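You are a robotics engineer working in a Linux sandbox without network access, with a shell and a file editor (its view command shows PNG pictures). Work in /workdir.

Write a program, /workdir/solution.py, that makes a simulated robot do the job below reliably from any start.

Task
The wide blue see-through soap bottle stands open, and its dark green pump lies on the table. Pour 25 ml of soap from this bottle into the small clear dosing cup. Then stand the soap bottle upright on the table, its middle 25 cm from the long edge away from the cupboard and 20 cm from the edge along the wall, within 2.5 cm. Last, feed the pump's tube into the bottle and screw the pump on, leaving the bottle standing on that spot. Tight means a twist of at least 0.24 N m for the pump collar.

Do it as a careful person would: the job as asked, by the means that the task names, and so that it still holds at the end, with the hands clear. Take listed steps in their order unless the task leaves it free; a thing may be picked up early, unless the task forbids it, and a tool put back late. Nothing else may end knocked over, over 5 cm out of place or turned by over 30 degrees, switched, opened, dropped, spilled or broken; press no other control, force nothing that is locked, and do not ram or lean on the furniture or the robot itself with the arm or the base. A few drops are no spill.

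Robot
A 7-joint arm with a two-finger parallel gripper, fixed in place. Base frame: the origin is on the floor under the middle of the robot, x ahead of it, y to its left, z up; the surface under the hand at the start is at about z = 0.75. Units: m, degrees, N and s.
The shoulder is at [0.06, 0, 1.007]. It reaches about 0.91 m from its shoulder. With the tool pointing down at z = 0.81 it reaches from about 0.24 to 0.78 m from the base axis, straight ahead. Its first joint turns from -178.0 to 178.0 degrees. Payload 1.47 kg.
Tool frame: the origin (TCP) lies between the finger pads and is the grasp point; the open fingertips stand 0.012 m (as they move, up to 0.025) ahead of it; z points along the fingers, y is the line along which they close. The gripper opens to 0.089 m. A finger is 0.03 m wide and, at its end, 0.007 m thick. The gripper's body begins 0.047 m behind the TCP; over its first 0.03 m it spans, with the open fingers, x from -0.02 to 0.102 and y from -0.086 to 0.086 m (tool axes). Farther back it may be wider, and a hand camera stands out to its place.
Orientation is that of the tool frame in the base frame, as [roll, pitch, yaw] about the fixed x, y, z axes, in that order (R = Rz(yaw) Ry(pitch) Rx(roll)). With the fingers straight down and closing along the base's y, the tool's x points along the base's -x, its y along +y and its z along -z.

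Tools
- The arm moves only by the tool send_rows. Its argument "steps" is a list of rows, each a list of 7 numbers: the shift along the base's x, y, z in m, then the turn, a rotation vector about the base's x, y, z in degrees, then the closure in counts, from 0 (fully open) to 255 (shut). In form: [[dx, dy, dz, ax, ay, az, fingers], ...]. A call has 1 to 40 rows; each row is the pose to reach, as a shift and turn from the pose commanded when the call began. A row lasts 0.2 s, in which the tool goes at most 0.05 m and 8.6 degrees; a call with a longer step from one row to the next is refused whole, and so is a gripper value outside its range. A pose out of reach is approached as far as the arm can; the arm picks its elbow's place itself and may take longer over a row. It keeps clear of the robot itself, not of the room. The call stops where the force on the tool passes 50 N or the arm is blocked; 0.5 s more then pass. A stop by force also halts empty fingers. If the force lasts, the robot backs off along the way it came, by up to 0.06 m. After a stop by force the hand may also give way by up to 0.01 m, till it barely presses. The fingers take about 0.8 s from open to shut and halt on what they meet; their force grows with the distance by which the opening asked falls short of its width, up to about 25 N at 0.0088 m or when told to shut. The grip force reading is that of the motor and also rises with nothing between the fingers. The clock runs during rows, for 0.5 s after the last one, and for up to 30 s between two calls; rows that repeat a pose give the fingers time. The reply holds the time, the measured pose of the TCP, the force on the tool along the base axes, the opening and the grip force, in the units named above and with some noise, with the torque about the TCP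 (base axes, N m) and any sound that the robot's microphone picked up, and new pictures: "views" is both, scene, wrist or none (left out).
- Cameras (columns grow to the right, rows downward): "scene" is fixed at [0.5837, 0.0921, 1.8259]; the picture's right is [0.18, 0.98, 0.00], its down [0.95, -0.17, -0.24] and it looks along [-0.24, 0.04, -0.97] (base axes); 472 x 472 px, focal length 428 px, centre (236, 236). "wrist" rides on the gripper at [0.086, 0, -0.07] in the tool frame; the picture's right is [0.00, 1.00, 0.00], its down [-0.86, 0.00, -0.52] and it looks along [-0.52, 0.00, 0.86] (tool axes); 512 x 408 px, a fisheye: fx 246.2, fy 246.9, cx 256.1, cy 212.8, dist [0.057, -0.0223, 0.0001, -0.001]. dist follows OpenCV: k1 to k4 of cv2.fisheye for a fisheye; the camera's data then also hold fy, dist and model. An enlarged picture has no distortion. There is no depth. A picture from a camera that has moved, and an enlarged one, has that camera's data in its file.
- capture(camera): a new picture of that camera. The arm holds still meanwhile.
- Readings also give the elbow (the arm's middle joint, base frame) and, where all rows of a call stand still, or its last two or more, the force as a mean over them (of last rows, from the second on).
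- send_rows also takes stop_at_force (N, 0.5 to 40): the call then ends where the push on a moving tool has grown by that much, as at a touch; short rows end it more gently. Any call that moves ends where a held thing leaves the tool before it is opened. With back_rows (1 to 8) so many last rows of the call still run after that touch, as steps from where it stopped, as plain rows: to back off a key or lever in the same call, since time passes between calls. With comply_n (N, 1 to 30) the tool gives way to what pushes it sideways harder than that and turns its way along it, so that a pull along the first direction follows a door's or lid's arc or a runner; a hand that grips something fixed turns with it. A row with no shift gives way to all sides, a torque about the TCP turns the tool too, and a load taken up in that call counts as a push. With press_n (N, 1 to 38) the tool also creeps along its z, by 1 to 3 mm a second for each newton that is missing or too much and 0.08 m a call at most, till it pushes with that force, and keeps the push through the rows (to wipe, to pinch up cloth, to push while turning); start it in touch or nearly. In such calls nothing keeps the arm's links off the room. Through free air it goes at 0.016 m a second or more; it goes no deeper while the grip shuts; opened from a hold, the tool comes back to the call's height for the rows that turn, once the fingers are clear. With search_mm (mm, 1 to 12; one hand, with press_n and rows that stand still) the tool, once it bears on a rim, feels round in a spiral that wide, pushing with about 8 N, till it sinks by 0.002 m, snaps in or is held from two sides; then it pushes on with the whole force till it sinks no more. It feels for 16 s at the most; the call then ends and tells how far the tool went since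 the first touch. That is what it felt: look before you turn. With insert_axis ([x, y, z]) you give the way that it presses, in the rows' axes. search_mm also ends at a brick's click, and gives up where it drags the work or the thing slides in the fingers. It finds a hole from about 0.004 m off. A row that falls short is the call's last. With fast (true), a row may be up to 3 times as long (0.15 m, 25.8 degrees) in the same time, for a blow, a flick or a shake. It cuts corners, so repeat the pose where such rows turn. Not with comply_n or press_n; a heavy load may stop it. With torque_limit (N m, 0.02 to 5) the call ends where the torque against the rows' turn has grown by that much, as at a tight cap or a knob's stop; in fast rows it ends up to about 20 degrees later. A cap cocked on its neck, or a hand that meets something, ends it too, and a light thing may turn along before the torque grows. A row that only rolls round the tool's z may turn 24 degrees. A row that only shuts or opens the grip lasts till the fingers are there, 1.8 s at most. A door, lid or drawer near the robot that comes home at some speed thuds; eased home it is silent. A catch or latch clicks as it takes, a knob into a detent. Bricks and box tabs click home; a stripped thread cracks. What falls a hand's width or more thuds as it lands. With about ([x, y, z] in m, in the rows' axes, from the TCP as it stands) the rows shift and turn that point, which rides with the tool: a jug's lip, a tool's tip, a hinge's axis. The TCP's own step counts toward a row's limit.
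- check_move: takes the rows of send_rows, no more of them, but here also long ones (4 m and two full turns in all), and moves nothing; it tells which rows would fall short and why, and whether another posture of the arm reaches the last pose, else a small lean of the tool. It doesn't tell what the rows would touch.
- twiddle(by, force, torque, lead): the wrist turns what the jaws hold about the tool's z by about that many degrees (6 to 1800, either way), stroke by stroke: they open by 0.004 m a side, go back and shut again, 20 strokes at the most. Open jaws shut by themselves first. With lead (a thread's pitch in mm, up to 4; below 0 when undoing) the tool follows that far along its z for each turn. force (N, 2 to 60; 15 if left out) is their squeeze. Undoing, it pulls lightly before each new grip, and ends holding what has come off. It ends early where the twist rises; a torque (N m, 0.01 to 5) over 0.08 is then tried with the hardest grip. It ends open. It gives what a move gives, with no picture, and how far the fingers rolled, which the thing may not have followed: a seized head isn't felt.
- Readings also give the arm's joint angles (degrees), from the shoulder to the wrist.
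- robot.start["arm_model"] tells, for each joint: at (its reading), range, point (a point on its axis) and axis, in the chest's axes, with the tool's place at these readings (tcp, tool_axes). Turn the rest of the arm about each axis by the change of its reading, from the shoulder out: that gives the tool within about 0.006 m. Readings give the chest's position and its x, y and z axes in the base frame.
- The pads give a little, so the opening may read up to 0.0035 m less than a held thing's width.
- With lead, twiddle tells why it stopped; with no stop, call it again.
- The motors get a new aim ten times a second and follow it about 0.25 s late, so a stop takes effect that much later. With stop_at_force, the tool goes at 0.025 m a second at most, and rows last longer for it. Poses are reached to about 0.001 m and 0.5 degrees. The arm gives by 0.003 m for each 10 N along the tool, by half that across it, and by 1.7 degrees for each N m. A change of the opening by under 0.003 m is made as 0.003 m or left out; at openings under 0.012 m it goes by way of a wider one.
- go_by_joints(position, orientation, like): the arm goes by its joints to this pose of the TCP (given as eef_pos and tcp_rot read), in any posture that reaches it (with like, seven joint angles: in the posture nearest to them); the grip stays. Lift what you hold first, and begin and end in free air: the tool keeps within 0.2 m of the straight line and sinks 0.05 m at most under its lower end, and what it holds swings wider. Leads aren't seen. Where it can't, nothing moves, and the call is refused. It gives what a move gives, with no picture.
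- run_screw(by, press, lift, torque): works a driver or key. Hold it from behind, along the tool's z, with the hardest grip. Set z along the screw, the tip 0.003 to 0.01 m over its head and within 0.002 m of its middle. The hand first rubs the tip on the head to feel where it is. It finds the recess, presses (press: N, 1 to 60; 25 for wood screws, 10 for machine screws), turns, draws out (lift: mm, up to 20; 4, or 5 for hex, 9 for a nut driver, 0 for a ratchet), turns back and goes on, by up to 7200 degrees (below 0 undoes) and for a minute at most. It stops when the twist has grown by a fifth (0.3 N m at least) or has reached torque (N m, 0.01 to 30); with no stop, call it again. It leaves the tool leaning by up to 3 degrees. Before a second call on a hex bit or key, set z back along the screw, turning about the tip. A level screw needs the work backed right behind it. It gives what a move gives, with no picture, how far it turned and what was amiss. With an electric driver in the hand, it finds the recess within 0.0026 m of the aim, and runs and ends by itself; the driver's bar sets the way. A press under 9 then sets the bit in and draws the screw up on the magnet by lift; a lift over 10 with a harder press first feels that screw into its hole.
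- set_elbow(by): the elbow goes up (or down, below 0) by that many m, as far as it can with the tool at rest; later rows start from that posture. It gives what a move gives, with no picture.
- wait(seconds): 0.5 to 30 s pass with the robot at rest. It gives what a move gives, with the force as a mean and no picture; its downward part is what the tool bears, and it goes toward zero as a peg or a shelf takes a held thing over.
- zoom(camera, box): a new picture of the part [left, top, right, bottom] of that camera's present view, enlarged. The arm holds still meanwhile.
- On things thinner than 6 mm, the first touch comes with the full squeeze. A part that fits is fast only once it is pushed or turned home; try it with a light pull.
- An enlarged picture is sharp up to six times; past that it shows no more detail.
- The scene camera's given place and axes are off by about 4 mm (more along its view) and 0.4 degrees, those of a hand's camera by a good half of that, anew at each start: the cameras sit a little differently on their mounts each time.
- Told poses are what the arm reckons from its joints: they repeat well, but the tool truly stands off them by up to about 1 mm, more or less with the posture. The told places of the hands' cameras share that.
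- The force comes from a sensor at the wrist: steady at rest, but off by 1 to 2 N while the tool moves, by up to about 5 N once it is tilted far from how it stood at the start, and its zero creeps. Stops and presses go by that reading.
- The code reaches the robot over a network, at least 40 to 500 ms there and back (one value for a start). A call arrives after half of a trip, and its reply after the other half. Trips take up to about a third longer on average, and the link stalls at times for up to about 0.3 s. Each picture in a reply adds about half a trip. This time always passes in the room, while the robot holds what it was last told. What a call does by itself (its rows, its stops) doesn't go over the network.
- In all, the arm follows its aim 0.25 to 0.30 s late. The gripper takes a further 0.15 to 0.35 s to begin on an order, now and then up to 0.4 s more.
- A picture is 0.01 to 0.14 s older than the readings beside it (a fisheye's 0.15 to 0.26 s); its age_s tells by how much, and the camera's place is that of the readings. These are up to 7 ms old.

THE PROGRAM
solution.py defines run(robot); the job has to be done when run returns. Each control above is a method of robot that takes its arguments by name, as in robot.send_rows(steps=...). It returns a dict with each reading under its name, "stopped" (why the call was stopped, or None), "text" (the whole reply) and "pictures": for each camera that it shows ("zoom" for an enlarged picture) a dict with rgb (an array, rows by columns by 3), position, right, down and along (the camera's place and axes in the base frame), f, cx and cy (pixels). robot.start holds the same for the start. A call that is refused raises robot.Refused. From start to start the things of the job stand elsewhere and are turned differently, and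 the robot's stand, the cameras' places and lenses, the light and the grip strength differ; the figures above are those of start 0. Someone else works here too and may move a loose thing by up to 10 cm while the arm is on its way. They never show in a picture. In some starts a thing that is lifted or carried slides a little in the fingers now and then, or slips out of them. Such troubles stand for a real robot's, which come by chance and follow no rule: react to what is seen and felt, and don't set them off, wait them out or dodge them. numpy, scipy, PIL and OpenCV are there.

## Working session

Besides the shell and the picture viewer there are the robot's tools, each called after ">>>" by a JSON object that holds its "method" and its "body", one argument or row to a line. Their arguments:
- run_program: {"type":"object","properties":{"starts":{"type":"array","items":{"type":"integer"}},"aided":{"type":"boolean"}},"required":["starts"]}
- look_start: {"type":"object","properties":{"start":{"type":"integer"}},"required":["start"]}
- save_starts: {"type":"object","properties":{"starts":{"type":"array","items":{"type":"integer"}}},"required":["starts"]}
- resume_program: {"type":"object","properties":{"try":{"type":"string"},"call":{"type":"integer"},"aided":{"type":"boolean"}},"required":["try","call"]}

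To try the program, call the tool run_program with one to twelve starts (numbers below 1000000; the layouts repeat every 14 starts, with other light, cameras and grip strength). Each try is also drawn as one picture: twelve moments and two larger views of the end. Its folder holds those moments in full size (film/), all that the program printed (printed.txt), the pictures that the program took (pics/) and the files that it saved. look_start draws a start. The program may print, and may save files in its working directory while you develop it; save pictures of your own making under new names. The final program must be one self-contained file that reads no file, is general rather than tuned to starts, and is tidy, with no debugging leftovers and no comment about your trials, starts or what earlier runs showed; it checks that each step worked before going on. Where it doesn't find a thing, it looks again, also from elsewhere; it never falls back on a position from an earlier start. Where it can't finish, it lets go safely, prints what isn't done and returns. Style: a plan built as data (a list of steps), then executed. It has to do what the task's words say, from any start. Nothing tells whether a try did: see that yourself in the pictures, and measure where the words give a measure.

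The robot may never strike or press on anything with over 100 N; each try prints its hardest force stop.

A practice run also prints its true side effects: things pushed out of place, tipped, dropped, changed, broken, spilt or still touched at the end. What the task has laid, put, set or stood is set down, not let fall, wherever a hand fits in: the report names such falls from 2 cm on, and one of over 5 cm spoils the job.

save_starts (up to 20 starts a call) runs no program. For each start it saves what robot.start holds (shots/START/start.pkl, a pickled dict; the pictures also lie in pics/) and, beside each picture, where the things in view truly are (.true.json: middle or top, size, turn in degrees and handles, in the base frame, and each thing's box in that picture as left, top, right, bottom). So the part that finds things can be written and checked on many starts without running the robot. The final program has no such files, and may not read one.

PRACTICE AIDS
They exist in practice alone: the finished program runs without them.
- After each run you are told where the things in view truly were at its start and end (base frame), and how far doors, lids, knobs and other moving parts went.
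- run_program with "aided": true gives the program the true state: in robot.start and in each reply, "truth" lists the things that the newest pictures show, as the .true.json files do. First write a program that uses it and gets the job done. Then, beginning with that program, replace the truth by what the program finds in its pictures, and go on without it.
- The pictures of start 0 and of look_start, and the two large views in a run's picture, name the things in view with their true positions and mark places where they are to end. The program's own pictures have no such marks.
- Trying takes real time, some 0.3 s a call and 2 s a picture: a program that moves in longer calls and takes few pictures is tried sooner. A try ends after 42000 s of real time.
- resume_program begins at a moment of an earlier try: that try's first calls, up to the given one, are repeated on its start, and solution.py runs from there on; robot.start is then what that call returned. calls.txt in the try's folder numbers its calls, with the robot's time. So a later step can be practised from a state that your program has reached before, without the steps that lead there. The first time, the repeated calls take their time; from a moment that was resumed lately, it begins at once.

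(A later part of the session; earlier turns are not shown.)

View /workdir/dev/t.png

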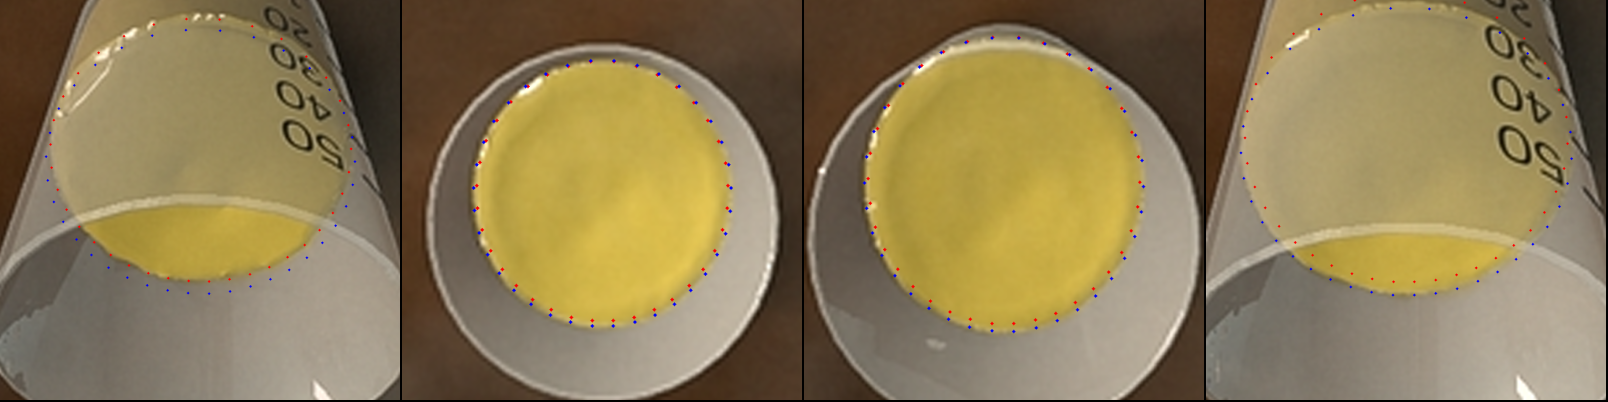

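```bash
cd /workdir; ls; ls dev dev/src; wc -l dev/src/*
```

```text
dev
pics
runs
shots
solution.py
start0
dev:
base.py
e1.py
e2.py
e3.py
e4.py
e5.py
e6.py
e7.py
e8.py
ed.py
exp_common.py
lib.py
mk.sh
mont.py
sheet.py
sheet_s0.png
sheet_s1.png
sheet_w0.png
sheet_w1.png
short.sh
src
src_old
st.py
t.png
t1.py
t2.py
v1.py
v10.py
v11.py
v12.py
v13.py
v14.py
v15.py
v16.py
v17.py
v2.py
v3.py
v4.py
v5.py
v6.py
v7.py
v8.py
v9.py
x1.py
xcommon.py
xdebug.py
zs.py

dev/src:
a_head.py
b_plan.py
c_arm.py
d1_fit.py
d2_survey.py
d3_things.py
e1_hand.py
e2_job.py
f_plan.py
   90 dev/src/a_head.py
  182 dev/src/b_plan.py
  162 dev/src/c_arm.py
  107 dev/src/d1_fit.py
   79 dev/src/d2_survey.py
  123 dev/src/d3_things.py
  193 dev/src/e1_hand.py
  216 dev/src/e2_job.py
   45 dev/src/f_plan.py
 1197 total
```

```bash
cd /workdir; cat dev/src/a_head.py dev/src/b_plan.py
```

```text
"""Dose soap into a cup, stand the bottle on its spot, and screw its pump on.

The job is the list PLAN at the end of this file. Each step looks before it acts and checks
what it did. Lengths are in metres, angles in degrees, places in the robot's base frame.
"""
import math
from collections import Counter, namedtuple

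import cv2
import numpy as np
from scipy import ndimage
from scipy.spatial.transform import Rotation

UP = np.array([0.0, 0.0, 1.0])
TABLE_Z = 0.75


class Trouble(Exception):
    """A step did not work; the message says what was seen or felt."""


# ---------------------------------------------------------------- geometry

Pose = namedtuple("Pose", "p R")
Lie = namedtuple("Lie", "base axis side")       # where a thing is, its axis, and a direction across it


def unit(v):
    v = np.asarray(v, float)
    return v / np.linalg.norm(v, axis=-1, keepdims=True)


def turn(axis, degrees):
    return Rotation.from_rotvec(unit(axis) * math.radians(degrees)).as_matrix()


def turn_onto(a, b):
    """The smallest rotation that takes direction a to direction b."""
    return Rotation.align_vectors([unit(b)], [unit(a)])[0].as_matrix()


def angle_between(a, b):
    return math.degrees(math.acos(np.clip(unit(a) @ unit(b), -1, 1)))


def heading(degrees):
    return np.array([math.cos(math.radians(degrees)), math.sin(math.radians(degrees)), 0.0])


def bearing(v):
    return math.degrees(math.atan2(v[1], v[0]))


def wrapped(degrees):
    return (degrees + 180) % 360 - 180


def on_table(xy, height=0.0):
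    return np.array([xy[0], xy[1], TABLE_Z + height])


def hand_axes(azimuth, pitch):
    """Tool axes with the fingers toward `azimuth`, `pitch` below level, the camera above or ahead."""
    ahead, a = heading(azimuth), math.radians(pitch)
    z = ahead * math.cos(a) - UP * math.sin(a)
    x = ahead * math.sin(a) + UP * math.cos(a)
    return np.column_stack([x, np.cross(z, x), z])


def shifted(pose, by):
    return Pose(pose.p + by, pose.R)


def between(a, b, shares):
    spin = Rotation.from_matrix(b.R @ a.R.T).as_rotvec()
    return [Pose(a.p + (b.p - a.p) * s, Rotation.from_rotvec(spin * s).as_matrix() @ a.R) for s in shares]


def in_tool(lie, pose):
    return Lie((lie.base - pose.p) @ pose.R, lie.axis @ pose.R, lie.side @ pose.R)


def in_room(lie, pose):
    return Lie(pose.p + pose.R @ lie.base, pose.R @ lie.axis, pose.R @ lie.side)


def varied(lie, rows):
    """Lies near a given one: rows of a shift, a tilt as a rotation vector, and a roll about the axis."""
    spin = Rotation.from_rotvec(rows[..., 3:6], degrees=True) * Rotation.from_rotvec(rows[..., 6:] * lie.axis, degrees=True)
    return Lie(lie.base + rows[..., :3], spin.apply(lie.axis), spin.apply(lie.side))

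# ---------------------------------------------------------------- postures and clearance

# Balls (x, y, z, radius) in the tool's frame that cover the hand and its camera.
HAND_BALLS = np.array([
    [0, 0, -0.125, 0.048], [0, 0.028, -0.078, 0.038], [0, -0.028, -0.078, 0.038], [-0.04, 0, -0.10, 0.025],
    [0, 0.062, -0.050, 0.028], [0, -0.062, -0.050, 0.028], [0, 0.05, -0.002, 0.018], [0, -0.05, -0.002, 0.018],
    [0.086, 0, -0.072, 0.026], [0.06, 0, -0.115, 0.022]])
MAST = np.array([-0.11, 0.168])      # the post on the robot's stand
MAST_RADIUS = 0.03


class Linkage:
    """Forward and inverse kinematics of the arm, for many postures at once."""

    def __init__(self, start):
        model, chest = start["arm_model"], np.array(start["chest position"])
        self.zero, self.limits = np.array(model["at"]), np.array(model["range"])
        self.points, self.axes = np.array(model["point"]) + chest, unit(model["axis"])
        self.tool = Pose(np.array(model["tcp"]) + chest,
                         Rotation.from_matrix(np.array(model["tool_axes"]).T).as_matrix())
        self.shoulder = self.points[1]

    def forward(self, q):
        """Tool places, tool axes, joint places and joint axes of the postures q."""
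        q = np.atleast_2d(q)
        R, shift = np.tile(np.eye(3), (len(q), 1, 1)), np.zeros((len(q), 3))
        points, axes = np.empty((len(q), 7, 3)), np.empty((len(q), 7, 3))
        for i in range(7):
            points[:, i], axes[:, i] = R @ self.points[i] + shift, R @ self.axes[i]
            a = np.radians(q[:, i] - self.zero[i])[:, None, None]
            k = np.cross(np.eye(3), self.axes[i])
            R = R @ (np.eye(3) + np.sin(a) * k + (1 - np.cos(a)) * (k @ k))
            shift = points[:, i] - R @ self.points[i]
        return R @ self.tool.p + shift, R @ self.tool.R, points, axes

    def pose(self, q):
        p, R = self.forward(q)[:2]
        return Pose(p[0], R[0])

    def solve(self, p, R, q, rounds):
        """Postures near q that reach the poses (p, R), and which of them do."""
        for _ in range(rounds):
            here, axes_here, points, axes = self.forward(q)
            spin = Rotation.from_matrix(R @ axes_here.transpose(0, 2, 1)).as_rotvec()
            miss = np.hstack([p - here, 0.3 * spin])
            size = np.linalg.norm(miss, axis=1)
            J = np.concatenate([np.cross(axes, here[:, None] - points), 0.3 * axes], axis=2)
            wish = miss * np.minimum(1, 0.1 / (size + 1e-9))[:, None]
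            step = J @ np.linalg.solve(J.transpose(0, 2, 1) @ J + 3e-4 * np.eye(6), wish[..., None])
            q = np.clip(q + np.degrees(step[..., 0]), *self.limits.T)
        return q, size < 0.001

    def slack(self, q):
        return np.minimum(q - self.limits[:, 0], self.limits[:, 1] - q).min(axis=-1)

    def balls(self, q, tool_balls):
        """Middles and radii of balls that cover the arm (first eight) and the hand."""
        p, R, points, _ = self.forward(q)
        shoulder, upper, elbow, wrist, flange = (points[:, i] for i in (1, 2, 3, 5, 6))
        motor = flange - 0.09 * R[:, :, 2]
        arm = [(shoulder + upper) / 2, elbow, 0.7 * elbow + 0.3 * wrist, 0.45 * elbow + 0.55 * wrist,
               0.2 * elbow + 0.8 * wrist, wrist, motor, flange - 0.03 * R[:, :, 2]]
        hand = p[:, None] + tool_balls[:, :3] @ R.transpose(0, 2, 1)
        radii = np.r_[0.075, 0.09, 0.085, 0.08, 0.065, 0.07, 0.06, 0.048, tool_balls[:, 3]]
        return np.concatenate([np.stack(arm, axis=1), hand], axis=1), radii


class Room:
    """What the arm has to keep clear of: table, wall, mast, clutter and the things of the job."""

    CELL = 0.01
    LOW, HIGH = np.array([0.1, -0.7, TABLE_Z]), np.array([1.1, 0.8, TABLE_Z + 0.4])

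    def __init__(self):
        self.wall = (np.array([0.0, 1.0]), 0.52)        # outward normal and offset; cautious till seen
        self.unseen_top = TABLE_Z + 0.17                # how high things may stand till they are seen
        self.heights = self.clutter = None
        self.things = {}                                # thing: balls that cover it

    @classmethod
    def grid(cls, cell):
        x, y = np.meshgrid(*(np.arange(low, high + cell / 2, cell) for low, high in zip(cls.LOW[:2], cls.HIGH[:2])), indexing="ij")
        return np.dstack([x, y, np.full_like(x, TABLE_Z)])

    def set_clutter(self, heights):
        levels = (np.arange(round((self.HIGH[2] - self.LOW[2]) / self.CELL) + 1) - 0.5) * self.CELL
        solid = (levels <= heights[..., None]) & (heights[..., None] > 0)
        solid[0, 0, 0] = True
        self.heights, self.unseen_top = heights, TABLE_Z
        self.clutter = ndimage.distance_transform_edt(~solid) * self.CELL - self.CELL / 2

    def put(self, thing, balls):
        """Makes a thing an obstacle of its own, and no longer part of the clutter."""
        self.things[thing] = balls
        gaps = np.linalg.norm(self.grid(self.CELL)[..., None, :2] - balls[:, :2], axis=-1) - balls[:, 3]
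        self.set_clutter(np.where(gaps.min(axis=-1) < 0.018, 0.0, self.heights))

    def distance(self, X, ignore=None):
        """Distance of the points X from the nearest obstacle."""
        d = np.minimum(X[..., 2] - self.unseen_top, self.wall[1] - X[..., :2] @ self.wall[0])
        d = np.minimum(d, np.linalg.norm(X[..., :2] - MAST, axis=-1) - MAST_RADIUS)
        if self.clutter is not None:
            cells = np.moveaxis((X - self.LOW) / self.CELL, -1, 0)
            d = np.minimum(d, ndimage.map_coordinates(self.clutter, cells, order=1, cval=1.0))
        for thing, balls in self.things.items():
            for ball in balls if thing is not ignore else ():
                d = np.minimum(d, np.linalg.norm(X - ball[:3], axis=-1) - ball[3])
        return d


Choice = namedtuple("Choice", "cost key q")


class Planner:
    """Picks postures for straight moves, and routes through free air between postures."""

    def __init__(self, linkage, room):
        self.linkage, self.room = linkage, room
        self.random = np.random.default_rng(1)

    def clearance(self, q, tool_balls, ignore=None):
        X, radii = self.linkage.balls(q, tool_balls)
        free = (self.room.distance(X, ignore) - radii).min(axis=1)
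        shoulder = self.linkage.shoulder
        far, far_radii = X[:, 5:], radii[5:]
        column = np.hypot(np.linalg.norm(far[..., :2] - shoulder[:2], axis=-1), np.maximum(far[..., 2] - shoulder[2], 0))
        upper_arm = np.linalg.norm(far - X[:, :1], axis=-1)
        return np.minimum(free, (np.minimum(column - 0.06, upper_arm - 0.05) - far_radii).min(axis=1))

    def choices(self, paths, q_now, tool_balls, ignore=None, seeds=24):
        """Ranks the paths ({key: poses}, all equally long) with a posture to begin each in."""
        keys = [key for key in paths for _ in range(seeds)]
        p = np.array([[pose.p for pose in paths[key]] for key in keys])
        R = np.array([[pose.R for pose in paths[key]] for key in keys])
        q = self.random.uniform(-1, 1, (len(keys), 7)) * [25, 25, 15, 35, 130, 80, 170] + [0, 20, 0, 105, 0, 30, 0]
        q[:, 0] += np.degrees(np.arctan2(p[:, 0, 1], p[:, 0, 0] - self.linkage.shoulder[0]))
        q[::seeds] = q_now
        first, good = self.linkage.solve(p[:, 0], R[:, 0], q, 40)
        q, free, slack, effort = first, np.inf, np.inf, 0.0
        for i in range(p.shape[1]):
            before = q
            q, reached = self.linkage.solve(p[:, i], R[:, i], q, 8)
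            good &= reached & (np.abs(q - before).max(axis=1) < 45)
            effort = effort + np.abs(q - before).max(axis=1)
            free = np.minimum(free, self.clearance(q, tool_balls, ignore))
            slack = np.minimum(slack, self.linkage.slack(q))
        good &= (free > 0.002) & (slack > 4)
        cost = (np.maximum(0, 0.04 - free) * 100 + np.maximum(0, 25 - slack) / 8 + np.abs(first[:, 2]) / 50
                + effort / 150 + np.abs(first - q_now) @ [1, 1, 1, 1, 1, 1, 0.4] / 200)
        return [Choice(cost[i], keys[i], first[i]) for i in np.argsort(cost) if good[i]]

    def route(self, q_from, q_to, tool_balls, upright=None):
        """Postures to pass on the way, or None. `upright` is (direction in the tool, greatest tilt)."""
        ends = self.clearance(np.array([q_from, q_to]), tool_balls)
        shares = np.linspace(0, 1, 14)[:, None]
        needed = np.minimum(0.015, ends.min() - 0.004)

        def judge(vias):
            nodes = np.concatenate([np.tile(q_from, (len(vias), 1, 1)), vias, np.tile(q_to, (len(vias), 1, 1))], axis=1)
            legs = np.diff(nodes, axis=1)
            q = (nodes[:, :-1, None] + shares * legs[:, :, None]).reshape(-1, 7)
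            free = self.clearance(q, tool_balls).reshape(len(vias), -1)
            fault = np.maximum(0, needed - free).max(axis=1) * 100
            if upright is not None:
                tilt = np.degrees(np.arccos(np.clip(self.linkage.forward(q)[1][:, 2] @ upright[0], -1, 1)))
                fault += np.maximum(0, tilt.reshape(len(vias), -1) - upright[1]).max(axis=1) / 10
            length = np.linalg.norm(legs * [2, 2, 1, 1.5, 1, 1, 0.5], axis=2).sum(axis=1)
            return 20 * fault + 60 * np.maximum(0, 0.04 - free).mean(axis=1) + length / 200, fault, free.min(axis=1)

        best = q_from + np.array([[1 / 3], [2 / 3]]) * (q_to - q_from)
        cost, fault, free = (value[0] for value in judge(best[None]))
        if fault == 0 and free >= min(0.03, ends.min() - 0.002):
            return [q_to]
        for spread in (30, 30, 20, 20, 12, 12, 8, 8, 4, 4):
            vias = best + self.random.normal(0, 1, (120, 2, 7)) * self.random.uniform(0.2, 1, (120, 1, 1)) * spread
            vias = np.clip(vias, self.linkage.limits[:, 0] + 6, self.linkage.limits[:, 1] - 6)
            costs, faults, _ = judge(vias)
            if costs.min() < cost:
                best, cost, fault = vias[costs.argmin()], costs.min(), faults[costs.argmin()]
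        return [*best, q_to] if fault == 0 else None
```

```bash
cd /workdir; cat dev/src/c_arm.py dev/src/d1_fit.py
```

```text
# ---------------------------------------------------------------- the robot

WIDEST = 0.0888


class View:
    """A picture with its camera."""

    def __init__(self, picture):
        self.rgb = np.asarray(picture["rgb"], np.float32)
        self.position = np.array(picture["position"], float)
        self.axes = unit([picture["right"], picture["down"], picture["along"]])
        self.focal = np.array([picture["f"], picture.get("fy", picture["f"])])
        self.centre = np.array([picture["cx"], picture["cy"]])
        self.bend = picture["dist"] if picture.get("model") == "fisheye" else None
        self.size = np.array(self.rgb.shape[1::-1])

    def pixels(self, X):
        c = (np.asarray(X) - self.position) @ self.axes.T
        if self.bend is None:
            return self.centre - 0.5 + self.focal * c[..., :2] / np.maximum(c[..., 2:], 1e-6)
        r = np.maximum(np.linalg.norm(c[..., :2], axis=-1, keepdims=True), 1e-9)
        return self.centre - 0.5 + self.focal * c[..., :2] / r * self.bent(np.arctan2(r, c[..., 2:]))

    def bent(self, a):
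        return a * np.polyval([*self.bend[::-1], 1], np.minimum(a, 1.4) ** 2)

    def rays(self):
        """The direction in which each pixel looks."""
        xy = (np.dstack(np.meshgrid(*map(np.arange, self.size))) + 0.5 - self.centre) / self.focal
        if self.bend is None:
            return unit(np.concatenate([xy, np.ones_like(xy[..., :1])], axis=-1)) @ self.axes
        r = np.maximum(np.linalg.norm(xy, axis=-1, keepdims=True), 1e-9)
        angles = np.linspace(0, 1.5, 300)
        a = np.interp(r, self.bent(angles), angles)
        return np.concatenate([xy / r * np.sin(a), np.cos(a)], axis=-1) @ self.axes

    def on_table(self):
        """Where each pixel's ray meets the table's plane."""
        rays = self.rays()
        return self.position + rays * (TABLE_Z - self.position[2]) / np.minimum(rays[..., 2:], -1e-3)

    def sample(self, image, uv, outside=np.nan):
        """Values of an image of this view's size at the pixels uv."""
        flat = np.asarray(uv, np.float32).reshape(-1, 2)
        rows = np.resize(flat, (len(flat) // 1024 + 1, 1024, 2))
        values = cv2.remap(image, rows, None, cv2.INTER_LINEAR, borderValue=(outside,) * 4)
        return values.reshape(-1, *image.shape[2:])[:len(flat)].reshape(*np.shape(uv)[:-1], *image.shape[2:])


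class Arm:
    """The robot's controls in terms of poses and postures."""

    def __init__(self, robot, room):
        self.robot = robot
        self.linkage = Linkage(robot.start)
        self.planner = Planner(self.linkage, room)
        self.closure = 0
        self.reply = robot.start
        self.lens = View(robot.start["pictures"]["wrist"])
        self.mount = Pose((self.lens.position - self.pose.p) @ self.pose.R, self.lens.axes @ self.pose.R)
        self.camera_error = np.zeros(3)         # how far the hand's camera sits from its told place

    @property
    def pose(self):
        return Pose(np.array(self.reply["eef_pos"]), Rotation.from_euler("xyz", self.reply["tcp_rot"], degrees=True).as_matrix())

    @property
    def q(self):
        return np.array(self.reply["joint angles"])

    @property
    def opening(self):
        return self.reply["grip_width"]

    def call(self, control, **arguments):
        reply = getattr(self.robot, control)(**arguments)
        if "eef_pos" in reply:
            self.reply = reply
        return reply

    def follow(self, poses, **options):
        """Goes through the poses, a row each; returns why it stopped early, or None."""
        for i in range(0, len(poses), 40):
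            here = self.pose
            rows = [[*(pose.p - here.p).tolist(), *Rotation.from_matrix(pose.R @ here.R.T).as_rotvec(degrees=True).tolist(),
                     self.closure] for pose in poses[i:i + 40]]
            stopped = self.call("send_rows", steps=rows, **options)["stopped"]
            if stopped:
                return stopped
        return None

    def line(self, goal, stride=0.03, **options):
        """Goes straight to a pose, easing in and out."""
        here = self.pose
        spin = math.degrees(Rotation.from_matrix(goal.R @ here.R.T).magnitude())
        count = math.ceil(1.5 * max(np.linalg.norm(goal.p - here.p) / stride, spin / 6, 0.1))
        s = np.arange(1, count + 1) / count
        return self.follow(between(here, goal, s * s * (3 - 2 * s)), **options)

    def move(self, goal, stride=0.03):
        """A straight move that nothing may stop."""
        stopped = self.line(goal, stride)
        if stopped or np.linalg.norm(self.pose.p - goal.p) > 0.006:
            raise Trouble(f"a move did not arrive: {stopped}")

    def travel(self, q_goal, tool_balls, upright=None):
        """Goes through free air to a posture; returns whether it got there."""
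        route = self.planner.route(self.q, q_goal, tool_balls, upright)
        if route is None:
            return False
        for q_from, q_to in zip([self.q, *route], route):
            hops = math.ceil(max(np.abs((q_to - q_from) / [50, 40, 50, 50, 50, 50, 120]).max(), 0.01))
            for i in range(1, hops + 1):
                if not self.hop(q_from + (q_to - q_from) * i / hops):
                    return False
        return True

    def hop(self, q):
        pose = self.linkage.pose(q)
        try:
            reply = self.call("go_by_joints", position=pose.p.tolist(), like=q.tolist(),
                              orientation=Rotation.from_matrix(pose.R).as_euler("xyz", degrees=True).tolist())
        except self.robot.Refused:
            return False
        if reply["stopped"]:
            raise Trouble(f"a move did not arrive: {reply['stopped']}")
        return True

    def open_to(self, width):
        self.closure = int(round(255 * (1 - min(width, WIDEST) / WIDEST)))
        self.call("send_rows", steps=[[0, 0, 0, 0, 0, 0, self.closure]])

    def shut(self):
        self.open_to(0.0)

    def rest(self, seconds):
        self.call("wait", seconds=seconds)

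    def overview(self):
        return View(self.call("capture", camera="scene")["pictures"]["scene"])

    def picture(self):
        return self.corrected(self.call("capture", camera="wrist")["pictures"]["wrist"])

    def close_up(self, balls):
        """An enlarged picture from the hand's camera that takes in these balls."""
        pose, lens = self.pose, self.lens
        lens.position, lens.axes = pose.p + pose.R @ self.mount.p, self.mount.R @ pose.R.T
        middles = lens.pixels(balls[:, :3])
        radii = lens.focal[0] * np.arctan((balls[:, 3:] + 0.008) / np.linalg.norm(balls[:, :3] - lens.position, axis=1, keepdims=True))
        low, high = (middles - radii).min(axis=0), (middles + radii).max(axis=0)
        half = np.clip((high - low).max() / 2, 42, 190)
        u, v = np.clip((low + high) / 2, half, lens.size - half)
        box = [int(u - half), int(v - half), int(u + half), int(v + half)]
        return self.corrected(self.call("zoom", camera="wrist", box=box)["pictures"]["zoom"])

    def corrected(self, picture):
        view = View(picture)
        view.position -= self.pose.R @ self.camera_error
        return view


# ---------------------------------------------------------------- fitting outlines to pictures

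class Shape:
    """A turned shape. Its points are (place along the axis, radius), given in millimetres.

    `solids` are convex profiles; `rings` are circles that show all round, `bands` only in front.
    """

    def __init__(self, solids, rings=(), bands=(), spacing=3.0):
        sides = []
        circles = [(*ring, 1, 0, -1, 0) for ring in rings] + [(*band, 0, 1, 0, 0) for band in bands]
        for profile in map(np.array, solids):
            steps = np.diff(profile, axis=0)
            normals = unit(steps[:, ::-1] * [-1, 1])
            circles += np.hstack([profile[1:-1], normals[:-1], normals[1:]]).tolist()
            for first, step in zip(profile, steps):
                count = math.ceil(step[0] / spacing)
                sides += [(*(first + step * (i + 0.5) / count) / 1000, -step[1] / step[0], hand)
                          for i in range(count) for hand in (-1, 1)]
        self.sides = np.reshape(sides, (-1, 4)).T
        self.circles = np.reshape([(s / 1000, r / 1000, angle, *normals) for s, r, *normals in circles
                                   for angle in np.linspace(-np.pi, np.pi, int(6.3 * r / spacing) + 8, endpoint=False)], (-1, 7)).T

    def outline(self, base, axis, eye):
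        """Points of the outline seen from `eye`, the directions across it, and which of them show."""
        base, axis = np.broadcast_arrays(np.atleast_2d(base)[:, None], np.atleast_2d(axis)[:, None])
        height = ((eye - base) * axis).sum(axis=-1)
        toward = eye - base - height[..., None] * axis
        away = np.linalg.norm(toward, axis=-1) + 1e-9
        toward = toward / away[..., None]
        aside = np.cross(axis, toward)

        def around(angle):
            return np.cos(angle)[..., None] * toward + np.sin(angle)[..., None] * aside

        s, r, slope, hand = self.sides
        cosine = (r + slope * (s - height)) / away
        out = around(hand * np.arccos(np.clip(cosine, -1, 1)))
        sides = base + s[:, None] * axis + r[:, None] * out, out + slope[:, None] * axis, np.abs(cosine) < 1
        s, r, angle, *normals = self.circles
        points = base + s[:, None] * axis + r[:, None] * around(angle)
        before, after = (ns * (height - s) + nr * (away * np.cos(angle) - r) > 0 for ns, nr in (normals[:2], normals[2:]))
        circles = points, np.cross(points - eye, around(angle + np.pi / 2)), before != after
        return joined(sides, circles)


def joined(*outlines):
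    return tuple(np.concatenate(parts, axis=1) for parts in zip(*outlines))


class Edges:
    """The edges of a picture, with their direction as a doubled angle."""

    def __init__(self, view):
        self.view = view
        smooth = cv2.GaussianBlur(np.log(view.rgb + 15), (0, 0), 0.9)
        gx, gy = cv2.Sobel(smooth, -1, 1, 0), cv2.Sobel(smooth, -1, 0, 1)
        strength = (gx * gx + gy * gy).sum(axis=2)
        level = strength / 2 + cv2.GaussianBlur(strength, (0, 0), 1.5) / 2 + 8 * np.median(strength)
        self.field = np.dstack([(gx * gx - gy * gy).sum(axis=2), 2 * (gx * gy).sum(axis=2)]) / level[..., None]

    def support(self, field, points, across, shows):
        """How well each outline lies along edges, from -1 to 1."""
        points, values = points[shows], np.full(shows.shape, np.nan)
        uv = self.view.pixels(points)
        du, dv = unit(self.view.pixels(points + 1e-4 * unit(across[shows] + 1e-12)) - uv + 1e-12).T
        edge = self.view.sample(field, uv)
        values[shows] = edge[:, 0] * (du * du - dv * dv) + 2 * edge[:, 1] * du * dv
        return np.nansum(values, axis=1) / np.maximum(np.isfinite(values).sum(axis=1), 1 + shows.sum(axis=1) / 2)

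    def fit(self, outline, reach, pixels):
        """The numbers within `reach` of zero whose outline lies best on the edges, and how well.

        `outline` takes rows of numbers; `pixels` is how far the outline may be off at first.
        """
        random, reach = np.random.default_rng(0), np.array(reach, float)
        rows = reach * random.uniform(-1, 1, (1500, len(reach))) * np.linspace(0, 20, 1500).clip(0, 1)[:, None]
        for blur in np.geomspace(max(pixels / 10, 2.0), 0.6, 3 + 3 * np.count_nonzero(reach)):
            scores = self.support(cv2.GaussianBlur(self.field, (0, 0), blur), *outline(rows))
            best = rows[np.argsort(-scores)[:24]]
            spread = (best[random.integers(24, size=300)] - best[random.integers(24, size=300)]) * random.uniform(0.1, 0.9, (300, 1))
            jitter = random.normal(0, 1, spread.shape) * reach * blur / pixels / 3
            rows = np.vstack([best, np.clip(best[random.integers(12, size=300)] + spread + jitter, -reach, reach)])
        return best[0], float(scores.max())

    def find(self, thing, guess, reach):
        """How a thing lies, within `reach` (as for `varied`) of a guess, and how well that fits."""
        eye = self.view.position
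        pixels = self.view.focal[0] * max(reach[:3]) / np.linalg.norm(guess.base - eye)
        change, score = self.fit(lambda rows: thing.outline(varied(guess, rows), eye), reach, pixels)
        return varied(guess, change), score

    def table_edge(self, edge, near):
        """A table's edge (outward normal, offset) made exact about a place, and how well it fits."""
        outward = np.r_[edge[0], 0]
        middle = on_table(near) + outward * (edge[1] - edge[0] @ near)
        along, steps = np.cross(UP, outward), np.linspace(-0.18, 0.18, 120)

        def outline(rows):
            points = middle + steps[:, None] * along + (rows[:, :1] + rows[:, 1:] * steps)[..., None] * outward
            return points, np.broadcast_to(outward, points.shape), np.ones(points.shape[:2], bool)

        (shift, slant), score = self.fit(outline, [0.025, 0.1], 15)
        normal = unit(outward - slant * along)
        return (normal[:2], normal @ (middle + shift * outward)), score
```

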